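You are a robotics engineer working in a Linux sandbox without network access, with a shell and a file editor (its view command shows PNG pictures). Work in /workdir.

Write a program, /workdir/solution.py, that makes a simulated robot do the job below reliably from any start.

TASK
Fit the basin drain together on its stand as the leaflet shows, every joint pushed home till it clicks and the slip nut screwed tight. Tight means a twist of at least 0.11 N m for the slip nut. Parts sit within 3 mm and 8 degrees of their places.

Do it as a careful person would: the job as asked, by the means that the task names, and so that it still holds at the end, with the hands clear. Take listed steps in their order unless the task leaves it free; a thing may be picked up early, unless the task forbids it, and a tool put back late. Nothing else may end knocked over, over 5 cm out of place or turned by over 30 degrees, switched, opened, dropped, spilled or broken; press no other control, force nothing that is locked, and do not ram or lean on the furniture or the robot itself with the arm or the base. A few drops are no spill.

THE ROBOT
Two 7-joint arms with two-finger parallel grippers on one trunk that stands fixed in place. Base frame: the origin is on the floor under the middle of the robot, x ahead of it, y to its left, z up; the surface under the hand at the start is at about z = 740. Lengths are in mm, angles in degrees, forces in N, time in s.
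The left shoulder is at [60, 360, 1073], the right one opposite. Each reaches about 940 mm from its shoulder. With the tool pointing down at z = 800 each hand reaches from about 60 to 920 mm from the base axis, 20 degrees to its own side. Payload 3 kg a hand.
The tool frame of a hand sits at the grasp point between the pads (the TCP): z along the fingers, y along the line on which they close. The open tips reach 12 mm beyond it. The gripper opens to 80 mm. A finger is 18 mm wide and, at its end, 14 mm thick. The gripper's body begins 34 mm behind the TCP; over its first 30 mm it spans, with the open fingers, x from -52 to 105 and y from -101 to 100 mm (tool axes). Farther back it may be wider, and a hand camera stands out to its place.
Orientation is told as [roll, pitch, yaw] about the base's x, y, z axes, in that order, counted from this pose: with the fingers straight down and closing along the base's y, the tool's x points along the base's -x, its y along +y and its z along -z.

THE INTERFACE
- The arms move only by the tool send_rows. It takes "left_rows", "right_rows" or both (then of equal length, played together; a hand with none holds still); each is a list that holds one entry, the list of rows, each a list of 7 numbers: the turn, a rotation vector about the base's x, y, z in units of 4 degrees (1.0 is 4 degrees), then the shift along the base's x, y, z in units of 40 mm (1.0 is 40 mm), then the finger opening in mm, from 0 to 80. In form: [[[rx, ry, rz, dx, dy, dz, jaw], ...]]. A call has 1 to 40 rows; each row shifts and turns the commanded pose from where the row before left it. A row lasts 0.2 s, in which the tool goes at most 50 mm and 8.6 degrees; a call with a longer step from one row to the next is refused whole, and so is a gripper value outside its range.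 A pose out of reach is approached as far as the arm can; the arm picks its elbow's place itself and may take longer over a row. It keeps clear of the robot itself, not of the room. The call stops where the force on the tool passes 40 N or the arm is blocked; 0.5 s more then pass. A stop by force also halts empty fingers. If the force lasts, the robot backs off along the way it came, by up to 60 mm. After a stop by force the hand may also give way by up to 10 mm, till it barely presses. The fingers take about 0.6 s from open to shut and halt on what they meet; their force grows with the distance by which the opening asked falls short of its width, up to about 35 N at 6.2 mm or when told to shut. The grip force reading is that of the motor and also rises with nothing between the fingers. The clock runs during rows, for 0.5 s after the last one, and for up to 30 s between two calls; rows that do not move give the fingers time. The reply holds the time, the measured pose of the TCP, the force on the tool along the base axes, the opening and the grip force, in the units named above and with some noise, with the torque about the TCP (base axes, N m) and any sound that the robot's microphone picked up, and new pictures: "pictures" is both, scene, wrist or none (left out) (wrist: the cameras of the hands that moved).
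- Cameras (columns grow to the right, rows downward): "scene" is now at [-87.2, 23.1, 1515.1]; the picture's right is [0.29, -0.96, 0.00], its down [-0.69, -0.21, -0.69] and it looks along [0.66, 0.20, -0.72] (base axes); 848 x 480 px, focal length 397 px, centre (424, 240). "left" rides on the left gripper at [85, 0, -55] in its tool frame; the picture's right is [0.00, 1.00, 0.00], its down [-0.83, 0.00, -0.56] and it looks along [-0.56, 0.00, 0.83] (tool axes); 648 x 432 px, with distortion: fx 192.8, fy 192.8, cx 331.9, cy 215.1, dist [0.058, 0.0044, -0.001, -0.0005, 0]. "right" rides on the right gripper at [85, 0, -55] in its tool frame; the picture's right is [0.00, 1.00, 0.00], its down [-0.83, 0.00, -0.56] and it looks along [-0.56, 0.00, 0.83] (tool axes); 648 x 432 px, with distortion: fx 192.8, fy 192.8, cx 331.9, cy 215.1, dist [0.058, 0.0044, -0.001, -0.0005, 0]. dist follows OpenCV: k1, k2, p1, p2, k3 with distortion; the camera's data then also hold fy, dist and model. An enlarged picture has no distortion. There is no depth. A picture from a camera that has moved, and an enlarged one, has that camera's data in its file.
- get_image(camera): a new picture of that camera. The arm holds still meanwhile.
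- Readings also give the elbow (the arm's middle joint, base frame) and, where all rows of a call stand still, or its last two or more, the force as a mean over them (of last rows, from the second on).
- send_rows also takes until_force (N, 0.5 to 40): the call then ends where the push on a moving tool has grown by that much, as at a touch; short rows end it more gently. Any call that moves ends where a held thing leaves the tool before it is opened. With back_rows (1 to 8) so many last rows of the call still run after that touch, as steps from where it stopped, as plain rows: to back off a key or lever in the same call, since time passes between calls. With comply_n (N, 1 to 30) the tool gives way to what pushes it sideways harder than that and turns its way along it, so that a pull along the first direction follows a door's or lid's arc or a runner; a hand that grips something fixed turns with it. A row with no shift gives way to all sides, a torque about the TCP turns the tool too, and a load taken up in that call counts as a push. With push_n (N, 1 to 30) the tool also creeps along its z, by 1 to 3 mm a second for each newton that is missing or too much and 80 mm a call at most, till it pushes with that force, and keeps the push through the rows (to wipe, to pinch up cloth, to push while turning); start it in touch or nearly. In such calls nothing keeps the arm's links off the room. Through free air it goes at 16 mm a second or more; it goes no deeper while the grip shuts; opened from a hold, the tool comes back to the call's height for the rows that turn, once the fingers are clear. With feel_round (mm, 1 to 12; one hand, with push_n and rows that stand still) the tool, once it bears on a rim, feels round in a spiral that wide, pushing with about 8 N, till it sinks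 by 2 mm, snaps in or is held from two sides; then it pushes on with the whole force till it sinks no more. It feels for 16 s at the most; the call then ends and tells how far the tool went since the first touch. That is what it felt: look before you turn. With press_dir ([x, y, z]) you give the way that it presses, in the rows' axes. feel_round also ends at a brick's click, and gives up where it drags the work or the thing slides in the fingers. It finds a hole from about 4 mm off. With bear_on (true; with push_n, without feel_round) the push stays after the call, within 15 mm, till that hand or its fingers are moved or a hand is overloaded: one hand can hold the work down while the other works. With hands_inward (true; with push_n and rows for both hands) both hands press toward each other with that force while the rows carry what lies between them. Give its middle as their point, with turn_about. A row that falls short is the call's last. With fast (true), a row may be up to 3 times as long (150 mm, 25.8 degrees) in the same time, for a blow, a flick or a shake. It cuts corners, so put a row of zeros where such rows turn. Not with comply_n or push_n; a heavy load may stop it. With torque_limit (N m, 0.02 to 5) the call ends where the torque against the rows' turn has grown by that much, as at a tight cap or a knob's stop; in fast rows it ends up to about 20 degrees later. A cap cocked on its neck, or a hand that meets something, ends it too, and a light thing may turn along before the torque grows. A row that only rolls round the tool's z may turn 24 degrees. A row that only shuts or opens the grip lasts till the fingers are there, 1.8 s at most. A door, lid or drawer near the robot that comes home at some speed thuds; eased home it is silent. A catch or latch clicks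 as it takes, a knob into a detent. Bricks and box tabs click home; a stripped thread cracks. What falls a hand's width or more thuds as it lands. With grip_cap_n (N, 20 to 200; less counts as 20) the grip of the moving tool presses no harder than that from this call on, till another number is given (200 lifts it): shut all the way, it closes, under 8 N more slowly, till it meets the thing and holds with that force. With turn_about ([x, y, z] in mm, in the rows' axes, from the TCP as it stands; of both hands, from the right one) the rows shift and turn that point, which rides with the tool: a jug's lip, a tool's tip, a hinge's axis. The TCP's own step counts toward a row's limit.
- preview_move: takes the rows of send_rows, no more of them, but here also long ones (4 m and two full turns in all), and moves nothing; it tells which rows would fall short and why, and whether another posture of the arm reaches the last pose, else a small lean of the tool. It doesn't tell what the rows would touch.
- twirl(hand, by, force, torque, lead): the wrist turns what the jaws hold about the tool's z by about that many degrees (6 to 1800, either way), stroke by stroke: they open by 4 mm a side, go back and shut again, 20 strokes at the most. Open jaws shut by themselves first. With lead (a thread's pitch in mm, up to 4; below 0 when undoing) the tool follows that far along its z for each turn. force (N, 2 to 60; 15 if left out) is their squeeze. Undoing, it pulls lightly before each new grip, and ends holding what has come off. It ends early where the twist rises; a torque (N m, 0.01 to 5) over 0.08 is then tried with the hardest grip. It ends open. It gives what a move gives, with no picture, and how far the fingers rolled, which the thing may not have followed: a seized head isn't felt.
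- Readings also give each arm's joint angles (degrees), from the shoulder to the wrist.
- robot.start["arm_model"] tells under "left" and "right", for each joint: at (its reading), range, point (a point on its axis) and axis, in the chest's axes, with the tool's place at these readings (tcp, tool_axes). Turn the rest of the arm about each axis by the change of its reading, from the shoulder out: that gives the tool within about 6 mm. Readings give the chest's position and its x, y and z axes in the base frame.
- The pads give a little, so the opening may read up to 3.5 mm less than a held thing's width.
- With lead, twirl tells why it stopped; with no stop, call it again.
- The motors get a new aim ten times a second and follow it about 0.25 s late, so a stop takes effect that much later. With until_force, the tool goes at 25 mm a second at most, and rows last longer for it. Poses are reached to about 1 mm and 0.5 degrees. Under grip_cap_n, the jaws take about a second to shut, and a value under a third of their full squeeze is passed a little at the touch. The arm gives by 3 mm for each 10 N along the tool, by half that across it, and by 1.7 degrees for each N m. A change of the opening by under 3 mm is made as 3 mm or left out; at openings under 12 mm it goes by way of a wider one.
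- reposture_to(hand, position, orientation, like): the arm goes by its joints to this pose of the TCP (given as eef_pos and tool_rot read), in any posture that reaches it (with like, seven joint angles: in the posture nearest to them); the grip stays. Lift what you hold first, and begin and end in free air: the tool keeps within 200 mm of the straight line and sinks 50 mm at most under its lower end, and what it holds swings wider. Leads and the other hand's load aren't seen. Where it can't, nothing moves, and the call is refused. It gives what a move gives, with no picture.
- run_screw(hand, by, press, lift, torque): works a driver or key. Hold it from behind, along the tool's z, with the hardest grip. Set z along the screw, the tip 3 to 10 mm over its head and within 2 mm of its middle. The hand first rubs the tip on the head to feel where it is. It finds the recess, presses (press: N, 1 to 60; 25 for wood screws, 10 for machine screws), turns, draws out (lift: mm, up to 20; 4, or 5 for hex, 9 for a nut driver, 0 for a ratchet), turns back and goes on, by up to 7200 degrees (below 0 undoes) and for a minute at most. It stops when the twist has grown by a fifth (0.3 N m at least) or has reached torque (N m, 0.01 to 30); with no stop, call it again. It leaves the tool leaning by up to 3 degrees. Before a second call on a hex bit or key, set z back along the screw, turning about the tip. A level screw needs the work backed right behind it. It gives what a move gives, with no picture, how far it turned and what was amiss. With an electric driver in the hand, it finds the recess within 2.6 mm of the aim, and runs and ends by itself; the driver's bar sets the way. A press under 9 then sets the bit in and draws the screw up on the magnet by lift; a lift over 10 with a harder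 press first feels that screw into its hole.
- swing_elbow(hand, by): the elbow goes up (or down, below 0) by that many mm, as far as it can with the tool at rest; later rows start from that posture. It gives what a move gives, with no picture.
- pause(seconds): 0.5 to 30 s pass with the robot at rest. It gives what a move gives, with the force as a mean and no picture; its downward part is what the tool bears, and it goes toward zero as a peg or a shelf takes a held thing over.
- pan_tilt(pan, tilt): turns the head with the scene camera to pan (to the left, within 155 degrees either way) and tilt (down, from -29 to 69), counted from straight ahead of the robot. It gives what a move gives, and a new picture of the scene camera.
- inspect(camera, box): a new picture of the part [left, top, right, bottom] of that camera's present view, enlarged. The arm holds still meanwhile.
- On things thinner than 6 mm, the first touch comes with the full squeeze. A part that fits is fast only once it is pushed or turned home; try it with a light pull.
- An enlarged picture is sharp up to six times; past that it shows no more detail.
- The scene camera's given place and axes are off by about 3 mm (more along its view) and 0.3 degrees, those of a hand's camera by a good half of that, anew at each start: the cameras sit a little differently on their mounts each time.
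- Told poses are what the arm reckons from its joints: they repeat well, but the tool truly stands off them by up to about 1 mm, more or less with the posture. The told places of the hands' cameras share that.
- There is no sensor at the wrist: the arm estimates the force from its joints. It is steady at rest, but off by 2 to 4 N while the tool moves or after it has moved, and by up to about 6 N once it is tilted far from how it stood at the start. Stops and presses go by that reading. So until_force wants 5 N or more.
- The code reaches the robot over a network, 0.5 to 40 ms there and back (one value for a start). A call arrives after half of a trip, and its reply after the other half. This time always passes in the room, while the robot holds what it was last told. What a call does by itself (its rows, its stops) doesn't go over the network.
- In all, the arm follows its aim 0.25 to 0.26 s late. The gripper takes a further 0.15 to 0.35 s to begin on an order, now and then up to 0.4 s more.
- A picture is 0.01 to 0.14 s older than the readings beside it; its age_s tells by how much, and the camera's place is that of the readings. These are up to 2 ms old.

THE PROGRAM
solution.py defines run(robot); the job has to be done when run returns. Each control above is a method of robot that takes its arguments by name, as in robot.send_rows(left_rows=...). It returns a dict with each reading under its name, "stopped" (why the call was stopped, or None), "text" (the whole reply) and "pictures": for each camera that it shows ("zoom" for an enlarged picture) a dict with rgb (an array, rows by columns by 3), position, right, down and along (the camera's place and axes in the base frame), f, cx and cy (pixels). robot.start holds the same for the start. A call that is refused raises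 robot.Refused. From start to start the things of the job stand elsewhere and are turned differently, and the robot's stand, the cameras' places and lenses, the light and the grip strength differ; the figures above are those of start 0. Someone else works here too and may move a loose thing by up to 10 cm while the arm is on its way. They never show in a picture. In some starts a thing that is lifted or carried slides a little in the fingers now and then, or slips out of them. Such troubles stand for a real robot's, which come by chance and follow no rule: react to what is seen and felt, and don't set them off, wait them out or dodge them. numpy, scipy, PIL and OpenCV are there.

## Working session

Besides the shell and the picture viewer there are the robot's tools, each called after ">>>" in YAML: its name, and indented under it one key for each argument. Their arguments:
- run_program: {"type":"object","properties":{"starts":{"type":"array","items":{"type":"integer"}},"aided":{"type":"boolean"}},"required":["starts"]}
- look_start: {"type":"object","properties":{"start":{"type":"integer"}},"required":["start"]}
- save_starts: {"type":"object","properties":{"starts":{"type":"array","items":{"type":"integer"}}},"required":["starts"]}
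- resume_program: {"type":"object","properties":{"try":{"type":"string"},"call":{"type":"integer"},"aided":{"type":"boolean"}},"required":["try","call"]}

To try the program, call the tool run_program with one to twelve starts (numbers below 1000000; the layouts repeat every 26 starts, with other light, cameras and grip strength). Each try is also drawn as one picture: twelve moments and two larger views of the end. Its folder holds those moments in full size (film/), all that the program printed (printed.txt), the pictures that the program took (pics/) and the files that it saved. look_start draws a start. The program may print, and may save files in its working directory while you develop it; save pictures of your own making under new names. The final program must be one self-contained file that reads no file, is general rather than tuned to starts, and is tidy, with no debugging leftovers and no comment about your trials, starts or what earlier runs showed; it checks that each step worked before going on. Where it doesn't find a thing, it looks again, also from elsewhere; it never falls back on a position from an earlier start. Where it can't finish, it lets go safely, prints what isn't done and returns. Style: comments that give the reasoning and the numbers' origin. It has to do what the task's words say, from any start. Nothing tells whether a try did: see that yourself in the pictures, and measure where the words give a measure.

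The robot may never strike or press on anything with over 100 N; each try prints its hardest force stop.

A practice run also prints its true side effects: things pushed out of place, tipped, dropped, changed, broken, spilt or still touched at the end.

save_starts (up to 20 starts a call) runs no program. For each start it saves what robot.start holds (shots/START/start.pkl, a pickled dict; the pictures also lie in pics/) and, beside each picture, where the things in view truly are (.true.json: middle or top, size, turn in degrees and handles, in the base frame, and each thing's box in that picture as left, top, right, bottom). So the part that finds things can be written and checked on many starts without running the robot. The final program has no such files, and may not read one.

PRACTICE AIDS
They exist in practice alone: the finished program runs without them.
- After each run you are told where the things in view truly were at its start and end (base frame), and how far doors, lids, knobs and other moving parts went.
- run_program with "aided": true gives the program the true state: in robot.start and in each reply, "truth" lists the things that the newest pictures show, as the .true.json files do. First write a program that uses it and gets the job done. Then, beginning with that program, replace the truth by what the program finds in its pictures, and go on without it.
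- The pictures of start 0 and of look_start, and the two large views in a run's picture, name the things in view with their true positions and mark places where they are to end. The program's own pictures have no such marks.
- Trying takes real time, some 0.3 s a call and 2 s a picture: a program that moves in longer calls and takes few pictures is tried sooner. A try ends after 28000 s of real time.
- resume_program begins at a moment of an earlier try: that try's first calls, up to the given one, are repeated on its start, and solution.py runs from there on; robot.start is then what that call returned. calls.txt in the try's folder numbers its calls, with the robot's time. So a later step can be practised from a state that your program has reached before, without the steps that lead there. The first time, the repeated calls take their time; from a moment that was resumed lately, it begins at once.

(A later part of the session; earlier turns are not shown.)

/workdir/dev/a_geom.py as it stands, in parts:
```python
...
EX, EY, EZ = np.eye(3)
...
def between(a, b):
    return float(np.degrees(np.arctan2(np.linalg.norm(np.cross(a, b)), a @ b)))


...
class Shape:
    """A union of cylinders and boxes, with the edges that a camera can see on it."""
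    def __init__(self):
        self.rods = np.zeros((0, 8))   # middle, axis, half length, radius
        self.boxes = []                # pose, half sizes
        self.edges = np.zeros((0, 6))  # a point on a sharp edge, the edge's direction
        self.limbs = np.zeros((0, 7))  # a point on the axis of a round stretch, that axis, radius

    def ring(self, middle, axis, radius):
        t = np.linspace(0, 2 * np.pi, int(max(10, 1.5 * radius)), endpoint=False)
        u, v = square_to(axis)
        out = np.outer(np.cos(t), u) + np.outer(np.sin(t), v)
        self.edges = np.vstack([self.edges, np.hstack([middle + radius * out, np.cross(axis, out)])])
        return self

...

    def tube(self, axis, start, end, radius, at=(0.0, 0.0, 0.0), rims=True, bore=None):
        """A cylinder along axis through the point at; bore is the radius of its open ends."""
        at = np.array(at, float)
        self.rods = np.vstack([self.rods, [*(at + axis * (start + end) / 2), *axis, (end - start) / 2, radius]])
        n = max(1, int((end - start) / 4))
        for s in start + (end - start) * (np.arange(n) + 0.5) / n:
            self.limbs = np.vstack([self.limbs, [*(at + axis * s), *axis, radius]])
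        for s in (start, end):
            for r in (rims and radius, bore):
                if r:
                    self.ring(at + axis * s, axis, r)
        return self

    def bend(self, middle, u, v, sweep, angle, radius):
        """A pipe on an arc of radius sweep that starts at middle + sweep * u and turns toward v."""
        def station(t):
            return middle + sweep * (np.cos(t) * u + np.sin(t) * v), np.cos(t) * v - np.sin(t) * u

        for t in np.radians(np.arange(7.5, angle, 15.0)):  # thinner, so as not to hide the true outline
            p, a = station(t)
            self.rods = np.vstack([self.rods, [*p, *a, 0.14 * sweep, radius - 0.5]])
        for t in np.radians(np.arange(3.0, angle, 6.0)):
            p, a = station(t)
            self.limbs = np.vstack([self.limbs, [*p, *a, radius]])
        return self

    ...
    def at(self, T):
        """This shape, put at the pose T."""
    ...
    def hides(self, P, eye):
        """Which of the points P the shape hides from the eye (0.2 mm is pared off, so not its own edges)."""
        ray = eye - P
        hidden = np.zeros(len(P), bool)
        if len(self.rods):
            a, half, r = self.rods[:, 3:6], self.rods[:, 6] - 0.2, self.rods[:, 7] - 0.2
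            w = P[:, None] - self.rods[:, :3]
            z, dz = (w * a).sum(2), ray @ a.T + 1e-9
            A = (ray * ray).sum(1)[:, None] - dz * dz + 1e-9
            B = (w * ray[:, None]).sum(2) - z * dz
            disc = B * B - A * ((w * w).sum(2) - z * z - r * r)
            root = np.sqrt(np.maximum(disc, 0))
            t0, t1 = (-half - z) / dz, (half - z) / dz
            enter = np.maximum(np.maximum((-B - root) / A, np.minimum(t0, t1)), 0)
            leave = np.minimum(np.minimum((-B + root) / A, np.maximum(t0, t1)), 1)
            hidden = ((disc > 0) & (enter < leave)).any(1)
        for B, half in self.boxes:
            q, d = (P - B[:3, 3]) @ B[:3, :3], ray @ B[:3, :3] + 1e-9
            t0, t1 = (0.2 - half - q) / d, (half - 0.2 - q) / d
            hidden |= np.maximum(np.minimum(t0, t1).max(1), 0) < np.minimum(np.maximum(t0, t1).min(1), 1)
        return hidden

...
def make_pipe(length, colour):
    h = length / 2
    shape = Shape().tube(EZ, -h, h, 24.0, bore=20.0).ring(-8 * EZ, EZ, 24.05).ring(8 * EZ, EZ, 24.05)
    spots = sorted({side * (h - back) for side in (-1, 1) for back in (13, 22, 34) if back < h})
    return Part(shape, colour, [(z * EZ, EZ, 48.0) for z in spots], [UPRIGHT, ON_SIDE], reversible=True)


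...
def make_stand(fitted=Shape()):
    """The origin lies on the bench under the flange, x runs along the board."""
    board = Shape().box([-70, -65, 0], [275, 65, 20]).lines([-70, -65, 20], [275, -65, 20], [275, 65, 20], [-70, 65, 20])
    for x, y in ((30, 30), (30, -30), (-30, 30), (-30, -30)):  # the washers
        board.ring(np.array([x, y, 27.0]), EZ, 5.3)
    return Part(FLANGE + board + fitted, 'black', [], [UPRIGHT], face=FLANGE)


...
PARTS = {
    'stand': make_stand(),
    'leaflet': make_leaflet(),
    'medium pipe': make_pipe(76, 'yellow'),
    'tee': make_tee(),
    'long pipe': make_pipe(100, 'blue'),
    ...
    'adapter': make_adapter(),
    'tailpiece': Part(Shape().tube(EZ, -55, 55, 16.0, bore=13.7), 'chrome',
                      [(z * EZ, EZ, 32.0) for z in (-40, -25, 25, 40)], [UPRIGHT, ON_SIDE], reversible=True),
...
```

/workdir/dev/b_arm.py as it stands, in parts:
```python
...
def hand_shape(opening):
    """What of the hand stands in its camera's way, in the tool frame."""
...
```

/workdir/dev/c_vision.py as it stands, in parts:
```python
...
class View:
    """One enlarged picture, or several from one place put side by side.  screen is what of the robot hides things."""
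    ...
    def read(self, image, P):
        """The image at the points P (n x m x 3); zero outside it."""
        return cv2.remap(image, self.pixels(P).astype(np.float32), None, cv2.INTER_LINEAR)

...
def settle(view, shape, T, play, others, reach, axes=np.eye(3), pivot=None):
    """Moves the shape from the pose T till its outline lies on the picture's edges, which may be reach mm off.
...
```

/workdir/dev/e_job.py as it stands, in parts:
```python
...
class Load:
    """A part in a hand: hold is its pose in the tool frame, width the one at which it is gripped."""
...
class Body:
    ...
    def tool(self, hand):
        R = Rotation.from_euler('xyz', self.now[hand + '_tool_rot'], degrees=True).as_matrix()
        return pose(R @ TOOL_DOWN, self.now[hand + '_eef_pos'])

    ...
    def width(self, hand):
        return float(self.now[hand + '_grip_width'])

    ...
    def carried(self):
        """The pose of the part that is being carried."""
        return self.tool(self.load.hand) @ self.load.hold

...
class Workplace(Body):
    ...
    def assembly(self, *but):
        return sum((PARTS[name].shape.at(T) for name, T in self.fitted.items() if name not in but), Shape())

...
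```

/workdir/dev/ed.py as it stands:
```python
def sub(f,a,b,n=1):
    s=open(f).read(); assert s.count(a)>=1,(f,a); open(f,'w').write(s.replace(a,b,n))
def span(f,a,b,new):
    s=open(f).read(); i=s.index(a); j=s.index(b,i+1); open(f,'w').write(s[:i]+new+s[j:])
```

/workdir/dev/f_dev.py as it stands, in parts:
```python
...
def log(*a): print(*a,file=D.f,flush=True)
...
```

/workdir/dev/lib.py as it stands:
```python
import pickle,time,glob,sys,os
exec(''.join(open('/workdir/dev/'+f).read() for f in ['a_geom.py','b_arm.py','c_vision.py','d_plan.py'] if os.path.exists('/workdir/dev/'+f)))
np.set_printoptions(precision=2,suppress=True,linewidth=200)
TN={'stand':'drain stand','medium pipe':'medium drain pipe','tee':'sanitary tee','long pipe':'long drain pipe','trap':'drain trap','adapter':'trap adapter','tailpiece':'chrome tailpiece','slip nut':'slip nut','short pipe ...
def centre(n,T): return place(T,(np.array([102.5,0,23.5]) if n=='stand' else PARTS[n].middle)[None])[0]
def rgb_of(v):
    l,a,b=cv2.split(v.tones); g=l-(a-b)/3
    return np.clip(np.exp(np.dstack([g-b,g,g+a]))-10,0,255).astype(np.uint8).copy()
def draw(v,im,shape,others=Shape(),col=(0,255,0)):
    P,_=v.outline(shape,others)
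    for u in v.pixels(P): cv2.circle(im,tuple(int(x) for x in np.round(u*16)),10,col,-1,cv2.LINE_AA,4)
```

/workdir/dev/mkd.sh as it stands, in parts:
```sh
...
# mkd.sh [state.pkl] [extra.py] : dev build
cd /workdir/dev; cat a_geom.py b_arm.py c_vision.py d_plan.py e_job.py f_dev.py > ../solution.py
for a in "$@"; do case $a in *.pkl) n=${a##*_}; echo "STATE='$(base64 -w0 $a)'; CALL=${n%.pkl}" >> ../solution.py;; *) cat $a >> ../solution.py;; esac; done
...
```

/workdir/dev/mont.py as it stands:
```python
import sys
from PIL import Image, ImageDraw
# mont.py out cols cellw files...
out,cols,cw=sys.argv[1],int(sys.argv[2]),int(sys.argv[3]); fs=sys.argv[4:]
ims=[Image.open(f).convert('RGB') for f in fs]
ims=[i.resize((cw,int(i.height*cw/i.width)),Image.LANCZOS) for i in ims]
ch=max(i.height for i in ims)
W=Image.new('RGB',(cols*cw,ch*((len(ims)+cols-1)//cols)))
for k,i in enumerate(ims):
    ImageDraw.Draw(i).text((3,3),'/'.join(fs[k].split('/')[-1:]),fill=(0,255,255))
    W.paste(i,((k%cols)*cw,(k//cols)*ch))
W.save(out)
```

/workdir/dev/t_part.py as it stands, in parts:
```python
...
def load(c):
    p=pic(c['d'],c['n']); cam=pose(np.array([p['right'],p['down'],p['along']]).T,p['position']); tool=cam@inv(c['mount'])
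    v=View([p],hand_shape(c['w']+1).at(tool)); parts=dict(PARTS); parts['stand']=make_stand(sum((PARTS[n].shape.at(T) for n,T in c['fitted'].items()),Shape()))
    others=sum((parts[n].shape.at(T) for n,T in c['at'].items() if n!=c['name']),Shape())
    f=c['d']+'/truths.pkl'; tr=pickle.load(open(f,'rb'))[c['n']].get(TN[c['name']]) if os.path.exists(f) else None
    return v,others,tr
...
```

```bash
cd /workdir/dev; cat > l.sh <<'E'
#!/bin/bash
# l.sh RUN FROMCALL TOCALL [nofilter]
awk -v a=$2 -v b=$3 '/^  [0-9]+ /{n=$1} /^=====/{n=$(NF-2)} n>=a&&n<=b' /workdir/runs/$1/log.txt | sed 's/ | stan.*//; s/stopped in row/row/; s/ (left hand)//; s/ (right hand)//; s/until_force/uf/' | grep -v "${4:-^survey\|repo}" | tr -s ' ' | cut -c1-${W:-210}
E
chmod +x l.sh; ./l.sh 029_start19 70 108
```

```text
 70 send l t134 {'uf': 6} [725.7 327.7 938.1] [ 0.3 -29.8 -155.5] F [ 1. -0.4 0.6] w55.0 ['row 30: FORCE'] tee [727, 311, 884] y-80.0 t0
dip tee True off [0.1 0.4 0. ] short 2.4
 71 send l t136 {'push_n': 18} [726.4 328.6 936.8] [ 0.5 -29.7 -155.6] F [ 4.2 1.9 15.6] w55.0 ['heard: snap'] tee [727, 311, 882] y-80.0 t0
 72 send l t138 {'push_n': 5} [726.5 328.6 936.8] [ 0.5 -29.7 -155.6] F [3.1 1.4 3.3] w55.0 tee [727, 311, 882] y-80.0 t0
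 73 send l t139 [726.5 328.7 936.8] [ 0.5 -29.7 -155.6] F [ 0.7 -0.1 -0.2] w71.0 
 74 send l t140 [747.6 337.5 978.3] [ 0.5 -29.6 -155.6] F [ 1. -0.2 0.3] w71.0 
===== long pipe call 74 cpu 33
plan long pipe ('right', 'hold', array([ 0. , 2.9, 37.8]), 'z', array([-0.2, -0.1, -1. ]), 'q', array([ 32., 43., 0., 86., 2., 66., -173.]), None) 0.2s
 79 send r t150 [ 450. -330. 1149.9] [-0.2 -0.1 0.2] F [ 1.9 0.3 -1.6] w67.9 
search long pipe v082 m0.73 [564.1 -29.3 763.1] err[ 3.1 0.7 -0.9] 0.2s
 83 send r t156 [614.5 -6.7 834. ] [ 0. -14.5 -155.5] F [-0.4 -2. 0. ] w67.9 
 84 send r t160 {'uf': 14} [598.6 -13.8 766.5] [ -0.2 -14.9 -155.5] F [0.1 0.3 2. ] w67.9 long [561, -30, 764] y-155.0 t90
 85 send r t162 [598.7 -13.9 766.6] [ -0.2 -14.9 -155.5] F [0.2 0.4 1.9] w47.2 
 86 send r t163 [598.9 -13.5 806.6] [ -0.2 -14.9 -155.5] F [-0.4 -1. -3.1] w47.2 
hold long pipe v087 0.74 0.74 0.80 0.73 0.76 0.72 moved [-1.3 1.2 7.4] [-0.3 6.8 -1.1] [562. -31.3 796.3] err[ 1. -1.3 -7.7]
 89 send l t170 [ 450.4 480.4 1170.2] [0.2 0. 0.2] F [ 0. -0.2 -0.7] w76.8 
settle stand v092 e0.71 moved [ 0.5 -0.1 0.6] [ 0. -0.2 -0.1] [743.2 226.9 764.1] err[ 1.2 -0.1 1.1] yaw-80.3
 93 send l t175 [ 725.1 327.4 1001.8] [ 0.3 0.3 -110.2] F [-0.8 0.9 1.2] w76.8 
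 94 send l t178 {'uf': 14} [725.6 328.1 931.3] [ 0.4 -0.2 -110.2] F [0.3 0.5 0.3] w76.8 long [663, -210, 847] y0.0 t75
 95 send l t180 [725.3 328.5 931.3] [ 0.4 -0.2 -110.2] F [-3.1 0.8 0. ] w56.9 
settle stand v097 e0.49 moved [ 0. -2.1 -0.9] [-0.1 0.1 -0.4] [742.8 224.7 762.9] err[ 0.8 -2.3 -1.1] yaw-80.6
settle tee v097 e0.56 moved [-0.2 0.5 -0.1] [-0. 0.1 0.6] [729.1 309.4 881. ] err[ 1.1 -2.6 -1. ] yaw-80.0
 98 send r t187 [752. 152.9 893.7] [-32. -18.9 109.8] F [ 0.3 -0.1 -1.1] w47.2 
hold long pipe v099 0.80 0.78 0.76 0.78 0.73 0.71 moved [0.9 0.2 2.3] [0.2 1.2 0.5] [748.8 194.9 886.5] err[ 4.8 4.9 -9.5]
 100 send r t188 [749.8 170.3 894.6] [-32.4 -19.8 111. ] F [ 2. 0.1 -1.2] w47.2 
 101 send r t193 {'uf': 6} [749.2 181.6 894.1] [-32.3 -19.9 110.9] F [ 1.3 1.1 -0.6] w47.2 ['row 20: FORCE'] long [741, 218, 897] y-148.0 t100
dip long pipe True off [ 1.3 0.2 -0.8] short 10.8
 102 send r t195 {'push_n': 18} [750.4 188.5 892.6] [-32.3 -19.7 110.8] F [ 2.8 -16.2 -0.9] w47.2 long [741, 225, 896] y-147.0 t101
 103 send r t197 {'push_n': 30} [751.2 198. 889.7] [-32. -19.6 110.3] F [ 7.3 -26.8 -4.7] w47.2 long [742, 233, 895] y-143.0 t103
 104 send r t199 {'push_n': 30} [750.7 203.8 888.7] [-31.9 -19.4 110.3] F [ 7.9 -26. -7. ] w47.2 long [743, 234, 894] y-139.0 t104
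 105 send r t201 {'push_n': 5} [748.5 194. 891.6] [-32.1 -19.5 110.4] F [ 5.2 -5.4 -5.5] w47.2 long [741, 224, 895] y-143.0 t102
 106 send r t202 [745.5 198.9 894.7] [-32.3 -20. 111. ] F [ 0.5 1.4 -1.2] w55.0 
 107 send r t203 [746.4 196.5 894.1] [-32.3 -20. 111. ] F [ 0.2 1.2 -1. ] w55.0 
 108 send r t205 [746.2 196.7 894.3] [-32.3 -20. 111. ] F [ 0.3 1.2 -1. ] w0.0 
TROUBLE 108 the fingers did not close on the part
```

```bash
cd /workdir/dev; for r in 029_start10 029_start14 029_start17 029_start5 029_start6 029_start7 029_start8 029_start12 029_start22; do echo $r; grep '^hold long\|^plan long\|^dip long' ../runs/$r/log.txt | tr -s ' ' | sed "s/'q'.*//; s/array//g" | cut -c1-170 | head -9; done; python3 mont.py m.png 3 520 ../runs/029_start19/v087.jpg ../runs/029_start19/v099.jpg ../runs/029_start19/v097.jpg
```

```text
029_start10
plan long pipe ('right', 'hold', ([ 0. , 2.6, -38.5]), 'z', ([ 0.2, 0.5, -0.9]), 
hold long pipe v117 0.76 0.76 0.71 0.85 0.77 0.84 moved [ 9.5 1.1 10.4] [-0.3 18.9 -0.6] [620.4 14.6 790.6] err[-1.6 -0.4 26.6]
hold long pipe v134 0.79 0.77 0.78 0.81 0.76 0.77 moved [ 0.5 -0.4 -0.4] [0.6 0.1 0.5] [765.5 205.2 889.5] err[ 88.5 47.2 -20.5]
dip long pipe True off [ 2.2 -0.3 -1.5] short 11.5
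plan long pipe None 5.1s
plan long pipe None 6.9s
plan long pipe None 4.9s
plan long pipe None 7.0s
plan long pipe None 4.8s
029_start14
plan long pipe ('right', 'hold', ([-0.5, 2. , 39.1]), 'z', ([ 0.2, -0.7, -0.7]), 
hold long pipe v125 0.78 0.78 0.56 0.81 0.83 0.59 moved [1.2 5.4 2.5] [-3.2 2.7 -3.2] [616. 2.8 828.5] err[-4. -5.2 -2.5]
hold long pipe v144 0.73 0.74 0.74 0.81 0.74 0.68 moved [-0.2 1.1 0.3] [-1.4 -0.1 -1.2] [800.2 193.5 886.1] err[-2.8 3.5 -6.9]
hold long pipe v146 0.72 0.71 0.71 0.68 0.80 0.56 moved [-0.5 1.9 -0.5] [-1.5 -0.8 -1.3] [799.6 192.6 886.9] err[-4.4 3.6 -7.1]
hold long pipe v148 0.68 0.65 0.64 0.60 0.72 0.72 moved [ 0. 1.9 -1.3] [-2.2 -1.2 -1.8] [798.3 193. 887.5] err[-6.7 4. -7.5]
hold long pipe v169 0.63 0.60 0.80 0.60 0.69 0.71 moved [-10.9 -2. -14.1] [ -1.9 -22.9 4.6] [770.7 173.1 904.6] err[-8.3 2.1 14.6]
hold long pipe v171 0.72 0.73 0.73 0.72 0.62 0.72 moved [1.8 0.6 0.1] [-0.3 -0.7 -0.5] [768.7 175. 886.4] err[-8.3 7. 14.4]
dip long pipe False off [-1.2 0.3 -0.4] short 21.8
hold long pipe v271 0.73 0.73 0.72 0.73 0.74 0.76 moved [ 0.5 -0.7 0.9] [-0.1 -1.3 0.3] [775.1 174.1 885.9] err[-13.9 8.1 8.9]
029_start17
plan long pipe ('right', 'hold', ([ 0. , 2.9, -16.8]), 'z', ([ 0.2, 0.2, -1. ]), 
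hold long pipe v086 0.81 0.62 0.64 0.64 0.55 0.55 moved [ 1.2 1.6 -0.8] [0.1 0.3 0.5] [577.8 -37.6 804. ] err[-0.2 0.4 1. ]
hold long pipe v099 0.84 0.74 0.74 0.76 0.68 0.64 moved [-0.8 -0. -0.2] [ 0.1 -0.5 0.2] [778. 155.1 887.5] err[-2. 0.1 -0.5]
dip long pipe True off [ 2.3 0.8 -1.9] short 12.8
029_start5
plan long pipe ('right', 'hold', ([ 0., 3., -37.]), 'z', ([-0., 0., -1.]), 
hold long pipe v111 0.77 0.77 0.49 0.52 0.36 0.56 moved [-1.2 0. -0.3] [0. 0.1 0.3] [ 583.3 -118.1 803.1] err[-0.7 0.9 -0.9]
hold long pipe v124 0.72 0.72 0.45 0.38 0.46 0.52 moved [ 0.2 0.3 -0.5] [ 0. -0.5 0. ] [736.4 147.6 888.4] err[ 0.4 -1.4 -0.6]
dip long pipe True off [-0. -0. 0.7] short 0.7
029_start6
plan long pipe ('right', 'hold', ([ 0. , 2.9, 16.8]), 'z', ([-0.2, -0.1, -1. ]), 
hold long pipe v116 0.81 0.81 0.49 0.63 0.44 0.73 moved [-0.5 -1.7 -0.3] [-0.3 -0.3 -1. ] [570.1 60.8 804.1] err[-0.9 0.8 0.1]
hold long pipe v129 0.84 0.84 0.83 0.82 0.75 0.67 moved [-0.1 0.5 0.5] [0. 0.2 0.1] [741.5 145.4 889.6] err[ 2.5 -0.6 0.6]
dip long pipe True off [ 0.2 -0. 1. ] short 2.0
029_start7
plan long pipe ('right', 'hold', ([ 0. , 2.9, -28.8]), 'z', ([ 0.1, 0.2, -1. ]), 
hold long pipe v100 0.80 0.80 0.80 0.80 0.53 0.80 moved [-0.9 0.1 0.8] [-0. 0. -0.2] [573.5 26.3 801.2] err[-0.5 0.3 -2.8]
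hold long pipe v113 0.84 0.84 0.79 0.72 0.61 0.70 moved [-0.1 0. -0.5] [-0. -0.6 -0. ] [727. 158.3 887.5] err[ 0. 0.3 -2.5]
dip long pipe True off [-0.7 0. -0.2] short 1.7
029_start8
plan long pipe ('right', 'hold', ([ 0. , 2.9, -37.8]), 'z', ([ 0.1, 0.3, -1. ]), 
hold long pipe v091 0.55 0.74 0.75 0.67 0.67 0.75 moved [-6.3 -1.6 0.3] [-0.3 -0.1 -0.9] [577.4 -82.5 805.7] err[3.4 6.5 1.7]
hold long pipe v104 0.75 0.75 0.66 0.81 0.47 0.48 moved [ 5.2 0.1 -1.5] [-0.1 -0.5 -0.3] [725. 153.9 889.9] err[1. 0.9 1.9]
hold long pipe v106 0.84 0.83 0.61 0.65 0.55 0.53 moved [ 0.6 -0.2 -0.4] [ 0. -0. 0.1] [725.7 159.2 888.1] err[0.7 1.2 2.1]
dip long pipe True off [-0.3 0. 1.4] short 3.6
029_start12
plan long pipe ('right', 'hold', ([ 0. , 2.9, -37.8]), 'z', ([ 0.2, 0.1, -1. ]), 
hold long pipe v088 0.84 0.74 0.71 0.67 0.70 0.72 moved [ 0.2 -0.4 -1. ] [-0. -0.5 -0. ] [ 665.7 -114.5 803.9] err[ 0.7 -0.5 -0.1]
hold long pipe v102 0.84 0.84 0.73 0.72 0.64 0.60 moved [ 0.1 -0.3 0.5] [-0. -0.4 -0.1] [793.8 151.1 891.7] err[-0.2 1.1 0.7]
dip long pipe True off [-1.1 0. -0.9] short 0.5
029_start22
plan long pipe ('right', 'hold', ([ 0. , 2.9, -16.8]), 'z', ([ 0.2, 0. , -1. ]), 
hold long pipe v100 0.80 0.80 0.80 0.75 0.49 0.48 moved [ 0.1 -0.3 -1.3] [-0.1 -0.1 -0.2] [569.5 -19.6 805. ] err[-0.5 -0.6 1. ]
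hold long pipe v113 0.83 0.83 0.73 0.83 0.69 0.70 moved [-0.4 -0.3 0.2] [-0.1 -0.4 -0.2] [753.8 150.9 889.6] err[-0.2 -0.1 0.6]
dip long pipe True off [-0.5 -0. 0.6] short 1.8
```

View /workdir/dev/m.png

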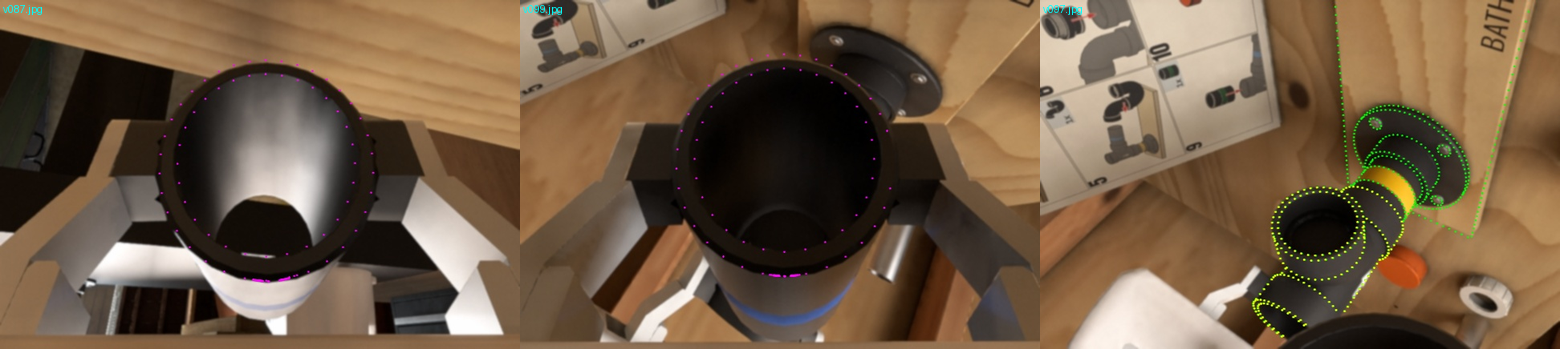

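```bash
cd /workdir/dev; ./l.sh 029_start53 0 20 'repo\|send' | head -24; ./l.sh 029_start68 0 27 'repo' | grep -v '^search [^sm]\|^search s[hl]' | head -40; python3 mont.py m.png 3 520 ../runs/029_start53/v019.jpg ../runs/029_start53/v056.jpg $(ls ../runs/029_start68/v0[01]*.jpg | tail -4)
```

```text
===== medium pipe call 0 cpu 1
search medium pipe v006 m0.82 [704.9 553.8 764. ] err[11.9 17.8 -0. ] 0.3s
search long pipe v006 m0.81 [590.1 38.2 764. ] err[ 8.1 8.2 -0. ] 0.2s
search short pipe v006 m0.84 [585. 176.6 763.9] err[ 8. 10.6 -0.1] 0.2s
search cap v006 m0.89 [780.2 745.9 749.7] err[14.2 21.9 -0.3] 0.4s
search trap v006 m0.73 [785.4 -14.9 768.9] err[11.4 8.1 -0.1] 5.5s
search stand v006 m0.77 [764.4 300.9 763.6] err[10.4 13.9 0.6] 1.1s
search tee v006 m0.79 [823.6 571. 768.5] err[15.6 18. 0.5] 5.5s
search adapter v006 m0.84 [579.9 373.7 762.6] err[ 8.9 13.7 -0.4] 0.9s
search leaflet v006 m0.77 [1002.3 351.5 807.1] err 1.7s
search slip nut v006 m0.85 [665. 699.2 748. ] err[11. 20.2 -0. ] 0.7s
search tailpiece v006 m0.49 [597.4 538.5 795. ] err[ 9.4 16.5 0. ] 2.9s
survey bias [0. 0. 0.] wall 854
plan medium pipe ('left', 'hold', array([0.7, 2.8, 4.8]), 'z', array([ 0.1, -0.3, -0.9]), 'q', array([ -27., 40., 3., 96., 25., 49., -157.]), None) 0.2s
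search medium pipe v010 m0.81 [691. 533.6 764. ] err[-2. -2.4 -0. ] 0.2s
hold medium pipe v015 0.84 0.83 0.68 0.72 0.56 0.63 moved [ 0.5 -1.3 -1.1] [ 0. -0.5 0. ] [690.2 535. 804.5] err[-1.8 -2. 0.5]
settle stand v019 e0.14 moved [1.1 1.5 0.5] [ 0. -0. 0.2] [765.9 302.5 764. ] err[11.9 15.5 1. ] yaw-84.2
TROUBLE 19 the stand is not where it was
===== medium pipe call 0 cpu 1
search medium pipe v006 m0.77 [675.1 346. 763.9] err[ 3.1 6. -0.1] 0.3s
search stand v006 m0.80 [824.7 189.9 762.9] err[ 1.7 4.9 -0.1] 2.1s
survey bias [0. 0. 0.] wall 740
plan medium pipe ('left', 'hold', array([ 0. , 2.9, 25.8]), 'z', array([-0.2, -0.1, -1. ]), 'q', array([ -2., 42., 1., 87., 6., 65., -161.]), None) 0.2s
 7 send l t28 [ 450.2 480. 1170.1] [0. 0. 0.] F [-0.4 -0.2 -0.3] w68.1 
search medium pipe v010 m0.74 [671. 340. 764.] err[-1. -0. -0.] 0.2s
 11 send l t33 [709.9 357.6 835. ] [ 0.2 -14.6 -155.1] F [0.1 1. 0.2] w68.1 
 12 send l t37 {'uf': 14} [694. 351.2 766.5] [ -0.1 -15.1 -155.5] F [-0.6 0.5 0. ] w68.1 medi [672, 340, 764] y-67.0 t90
 13 send l t38 [694. 351.1 766.6] [ -0.1 -15.1 -155.5] F [-0.8 0.5 -0.1] w47.1 
 14 send l t40 [694.5 351.6 807.1] [ -0.1 -15.1 -155.5] F [-1.1 1.6 -0.1] w47.1 
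hold medium pipe v015 0.73 0.73 0.72 0.79 0.72 0.56 moved [-0.6 -2.1 3.9] [0.8 6.1 2.9] [669.2 341.7 800.8] err[-2.8 0.7 -3.2]
settle stand v018 e0.74 moved [ 4.1 0.1 -3.5] [0.1 0. 0.5] [825.3 184.2 759.8] err[ 2.3 -0.8 -3.2] yaw-81.9
 19 send l t50 [809.6 288. 870.5] [ 8.2 68.2 105.6] F [-1.6 -0.8 -1.9] w47.1 
hold medium pipe v020 0.82 0.60 0.70 0.65 0.70 0.65 moved [ 0.4 -0.6 0.8] [-0.2 0.3 -0.6] [810.7 284.1 842.9] err[ 2.7 -2.9 -3.1]
 21 send l t52 [810.3 289.3 853.8] [ 5.4 68.5 102.9] F [-2.6 -0.8 -2.2] w47.1 
 22 send l t52 [809.1 289.7 852.9] [ 6.4 67.8 103.8] F [-2.8 -0.6 -2.1] w47.1 
 23 send l t53 [809.2 289.2 853.2] [ 5.5 68.4 102.9] F [-3.1 -1.2 -2.7] w47.1 
 24 send l t56 {'uf': 6} [809.4 288.4 848.3] [ 5.4 68.4 103.3] F [-2.2 -0.7 -1.8] w47.1 ['row 11: FORCE'] medi [809, 288, 823] y98.0 t173
 25 send l t57 [809.7 290.8 852.5] [ 5.4 68.4 102.9] F [-2.1 -1. -3.1] w47.1 
 26 send l t58 [808.5 289.9 853.6] [ 6.8 68.3 104.1] F [-2.8 -0.3 -3.7] w47.1 
 27 send l t58 [808.4 289.8 853.6] [ 5.4 68.4 103.4] F [-2.9 -0.4 -4.1] w47.1 
```

View /workdir/dev/m.png

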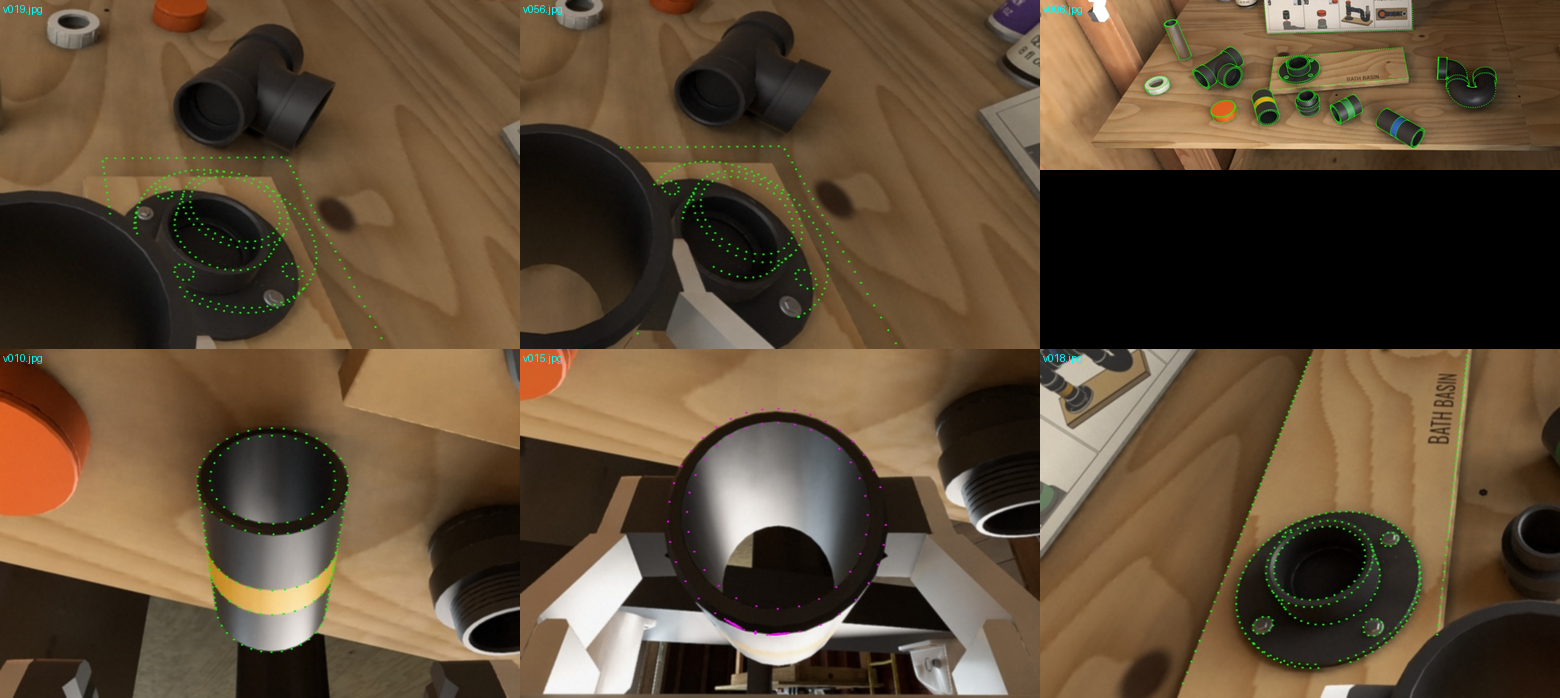

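```bash
cd /workdir/dev; df -h /workdir | tail -1; du -sh ../runs | tail -1; cat > rec.py <<'E'
from lib import *
import json
from PIL import Image
exec(open('/workdir/dev/e_job.py').read())
_idx={}
def pic(d,n):
    if d not in _idx:
        _idx[d]=dict(zip([int(l.split()[0]) for l in open(d+'/calls.txt') if 'inspect' in l],sorted(glob.glob(d+'/pics/*_zoom.json'),key=lambda f:int(f.split('/')[-1].split('_')[0]))))
    f=_idx[d][n]; p=json.load(open(f)); p['rgb']=np.array(Image.open(f[:-4]+'png').convert('RGB')); return p
class RJob(Job):
    """a job frozen at a record"""
    def __init__(s,d,r):
        s.d,s.r=d,r; s.now=r['now']; s.at=dict(r['at']); s.rough=set(r['rough']); s.mounts=r['mounts']; s.parts=dict(PARTS); s.fitted=dict(r['fitted']); s.bias=np.zeros(3); s.wall=730
        s.parts['stand']=make_stand(s.assembly()); s.load=r['load'] and Load(*r['load']); s.v=None
    def look(s,hand,P,margin):
        if s.v is None: s.v=View([pic(s.d,s.r['n'])],hand_shape(s.width(hand)+1).at(s.tool(hand)))
        return s.v
def records(pat):
    for d in sorted(glob.glob('/workdir/runs/'+pat)):
        if os.path.exists(d+'/records.pkl'):
            for r in pickle.load(open(d+'/records.pkl','rb')): yield d,r
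def holds(pat):
    """see_hold records, each with the hold as picked"""
    first=None
    for d,r in records(pat):
        if r['load'] is None: first=None
        elif r['kind']=='see_hold':
            if first is None or first[0]!=(d,r['load'][1]): first=((d,r['load'][1]),r['load'][2],r['n'])
            yield d,r,first[1],first[2]==r['n']
E
cat > d2.py <<'E'
from rec import *
import collections
print(collections.Counter(r['kind'] for d,r in records('029*')))
ims=[]
for d,r,h,f in holds('029*'):
    if f and (d[-2:],r['n']) in(('68',15),('19',87),('14',125),('t5',111)):
        j=RJob(d,r); v=j.look(r['hand'],0,0); im=rgb_of(v); im=(255*(im/255.)**0.6).astype(np.uint8); draw(v,im,j.load.part.shape.at(j.carried())); ims.append(cv2.resize(im,(780,520)))
cv2.imwrite('m.png',np.vstack([np.hstack(ims[:2]),np.hstack(ims[2:])]))
E
python3 d2.py
```

```text
/dev/vda        252G  2.6G   79G   4% /
1.1G	../runs
Counter({'see_hold': 182, 'see_stand': 119, 'see_part': 88, 'dip': 72, 'seated': 62, 'survey': 15})
```

View /workdir/dev/m.png

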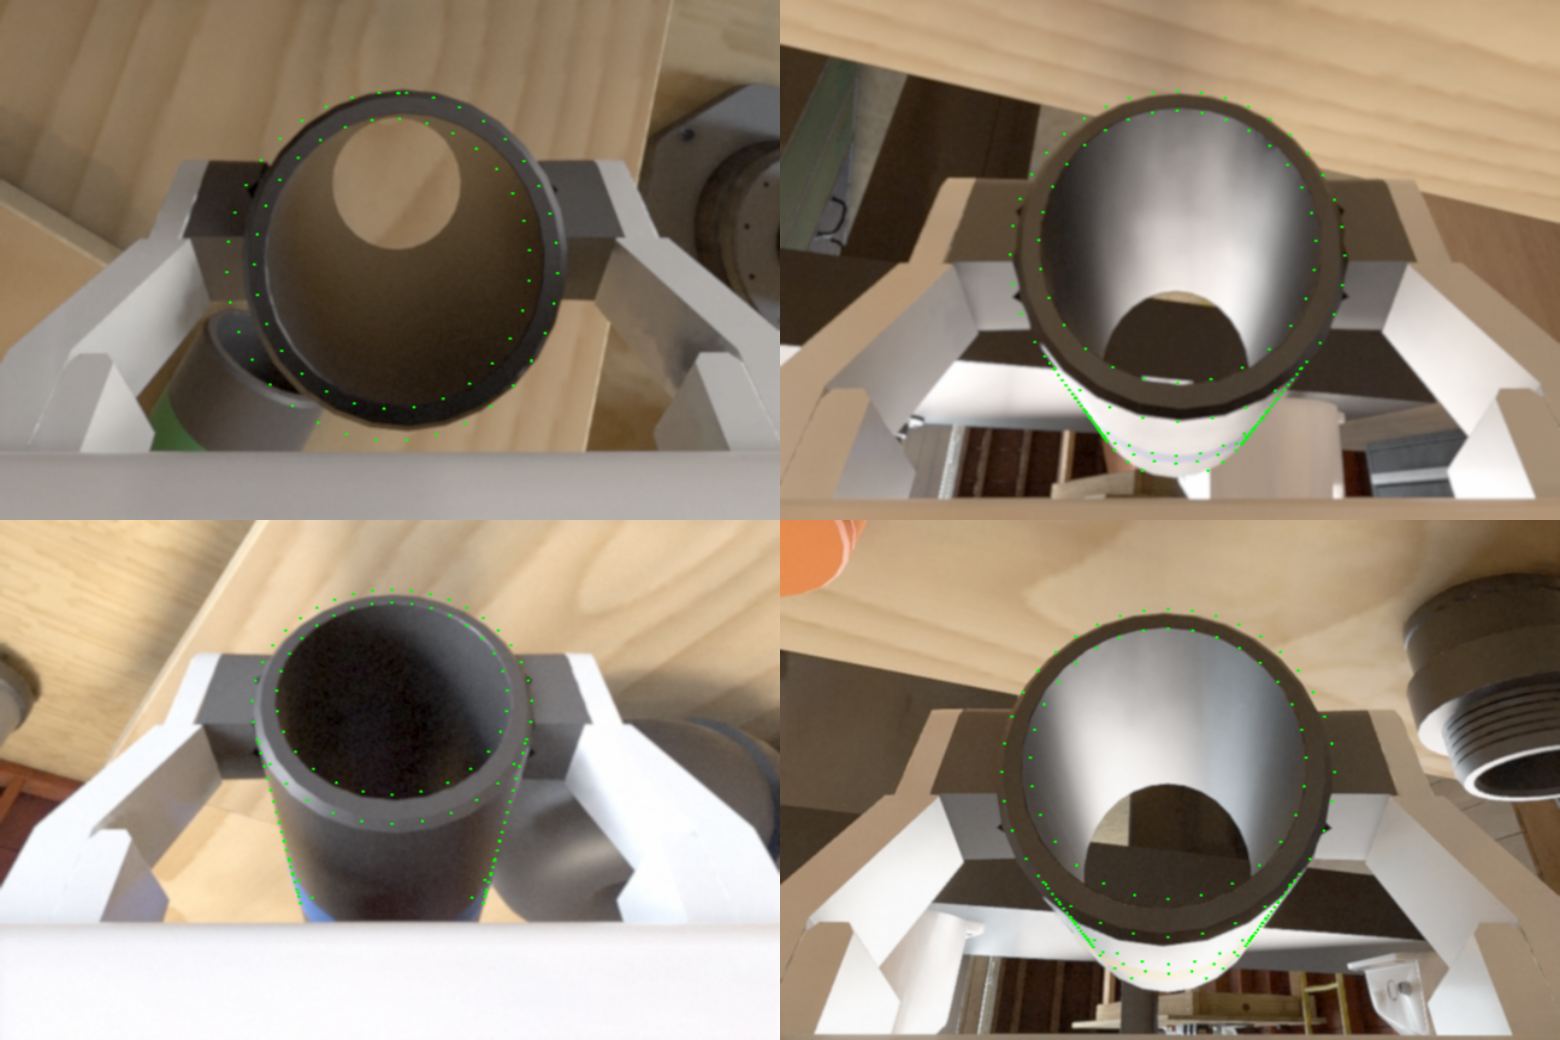

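```bash
cd /workdir/dev; python3 - <<'E'
from ed import *
sub('a_geom.py',"self.rods = np.zeros((0, 8))   # middle, axis, half length, radius","self.rods = np.zeros((0, 9))   # middle, axis, half length, radius, bore")
span('a_geom.py',"    def tube(self","    def bend(self",'''    def rings(self, *levels):
        """Rings round the z axis, each given as (z, radius)."""
        for z, radius in levels:
            self.ring(z * EZ, EZ, radius)
        return self

    def tube(self, axis, start, end, radius, at=(0.0, 0.0, 0.0), rims=True, bore=0.0):
        """A cylinder along axis through the point at; one can see through its bore."""
        at = np.array(at, float)
        self.rods = np.vstack([self.rods, [*(at + axis * (start + end) / 2), *axis, (end - start) / 2, radius, bore]])
        n = max(1, int((end - start) / 4))
        for s in start + (end - start) * (np.arange(n) + 0.5) / n:
            self.limbs = np.vstack([self.limbs, [*(at + axis * s), *axis, radius]])
        for s in (start, end) if rims else ():
            self.ring(at + axis * s, axis, radius)
        return self

''')
sub('a_geom.py',"[*p, *a, 0.14 * sweep, radius - 0.5]","[*p, *a, 0.14 * sweep, radius - 0.5, 0]")
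sub('a_geom.py','''            disc = B * B - A * ((w * w).sum(2) - z * z - r * r)
''','''            C = (w * w).sum(2) - z * z  # along the ray, the squared distance from the axis is A t t + 2 B t + C
            disc = B * B - A * (C - r * r)
''')
sub('a_geom.py','''            hidden = ((disc > 0) & (enter < leave)).any(1)
''','''            widest = np.maximum(enter * (A * enter + 2 * B), leave * (A * leave + 2 * B)) + C
            hidden = ((disc > 0) & (enter < leave) & (widest > (self.rods[:, 8] + 0.2) ** 2)).any(1)
''')
sub('a_geom.py',"    shape = Shape().tube(EZ, -h, h, 24.0, bore=20.0).ring(-8 * EZ, EZ, 24.05).ring(8 * EZ, EZ, 24.05)\n",
'''    shape = Shape().tube(EZ, -h + 1.2, h - 1.2, 24.0, bore=20.2)
    for side in (-1, 1):  # the band's edge, and the chamfered end
        shape.rings((8 * side, 24.05), (h * side, 22.8), (h * side, 20.2))
''')
sub('a_geom.py',"Shape().tube(EZ, -55, 55, 16.0, bore=13.7), 'chrome'","Shape().tube(EZ, -55, 55, 16.0, bore=13.7).rings((-55, 13.7), (55, 13.7)), 'chrome'")
E
cat > d3.py <<'E'
from rec import *
cases=[(RJob(d,r),h) for d,r,h,f in holds('029*') if f and 'pipe' in r['load'][1]]
for j,h in cases: j.look(j.load.hand,0,0)
print(len(cases))
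def shape(h,c,re,rb,R=24.0,cb=0):
    s=Shape().tube(EZ,-h+c,h-c,R,bore=rb)
    for k in(-1,1): s.rings((8*k,R+.05),(h*k,re),((h-cb)*k,rb))
    return s
def ev(dh=0,**k):
    es=[];an=[]
    for j,h in cases:
        H={'m':38,'l':50,'s':29}[j.load.name[0]]+dh; tool=j.tool(j.load.hand)
        T,e=settle(j.v,shape(H,**k),tool@h,(5,2,5,1.5,6,3),Shape(),5,tool[:3,:3],tool[:3,3]); es.append(e); an.append(between(T[:3,2],(tool@h)[:3,2]))
    print(dh,k,'e %.3f'%np.mean(es),'angles',np.percentile(an,[50,80,100]))
b=dict(c=1.2,re=22.8,rb=20.2)
ev(**b)
for key,vals in dict(c=(0.8,1.6,2.0),re=(22.4,23.2),rb=(19.8,20.0,20.4),R=(23.8,24.2),dh=(-.4,.4),cb=(.6,)).items():
    for v in vals: ev(**{**b,key:v})
E
python3 d3.py
```

```text
28
0 {'c': 1.2, 're': 22.8, 'rb': 20.2} e 0.808 angles [0.59 0.79 2.06]
0 {'c': 0.8, 're': 22.8, 'rb': 20.2} e 0.802 angles [0.6  0.79 1.96]
0 {'c': 1.6, 're': 22.8, 'rb': 20.2} e 0.804 angles [0.59 0.85 1.89]
0 {'c': 2.0, 're': 22.8, 'rb': 20.2} e 0.794 angles [0.59 0.95 1.96]
0 {'c': 1.2, 're': 22.4, 'rb': 20.2} e 0.787 angles [0.54 0.82 1.55]
0 {'c': 1.2, 're': 23.2, 'rb': 20.2} e 0.804 angles [0.59 0.81 1.94]
0 {'c': 1.2, 're': 22.8, 'rb': 19.8} e 0.789 angles [0.58 0.79 2.43]
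0 {'c': 1.2, 're': 22.8, 'rb': 20.0} e 0.803 angles [0.63 0.79 1.85]
0 {'c': 1.2, 're': 22.8, 'rb': 20.4} e 0.804 angles [0.59 0.8  2.  ]
0 {'c': 1.2, 're': 22.8, 'rb': 20.2, 'R': 23.8} e 0.804 angles [0.59 0.83 1.7 ]
0 {'c': 1.2, 're': 22.8, 'rb': 20.2, 'R': 24.2} e 0.801 angles [0.57 0.79 1.92]
-0.4 {'c': 1.2, 're': 22.8, 'rb': 20.2} e 0.808 angles [0.58 0.85 1.82]
0.4 {'c': 1.2, 're': 22.8, 'rb': 20.2} e 0.806 angles [0.52 0.77 1.62]
0 {'c': 1.2, 're': 22.8, 'rb': 20.2, 'cb': 0.6} e 0.804 angles [0.59 0.81 2.04]
```

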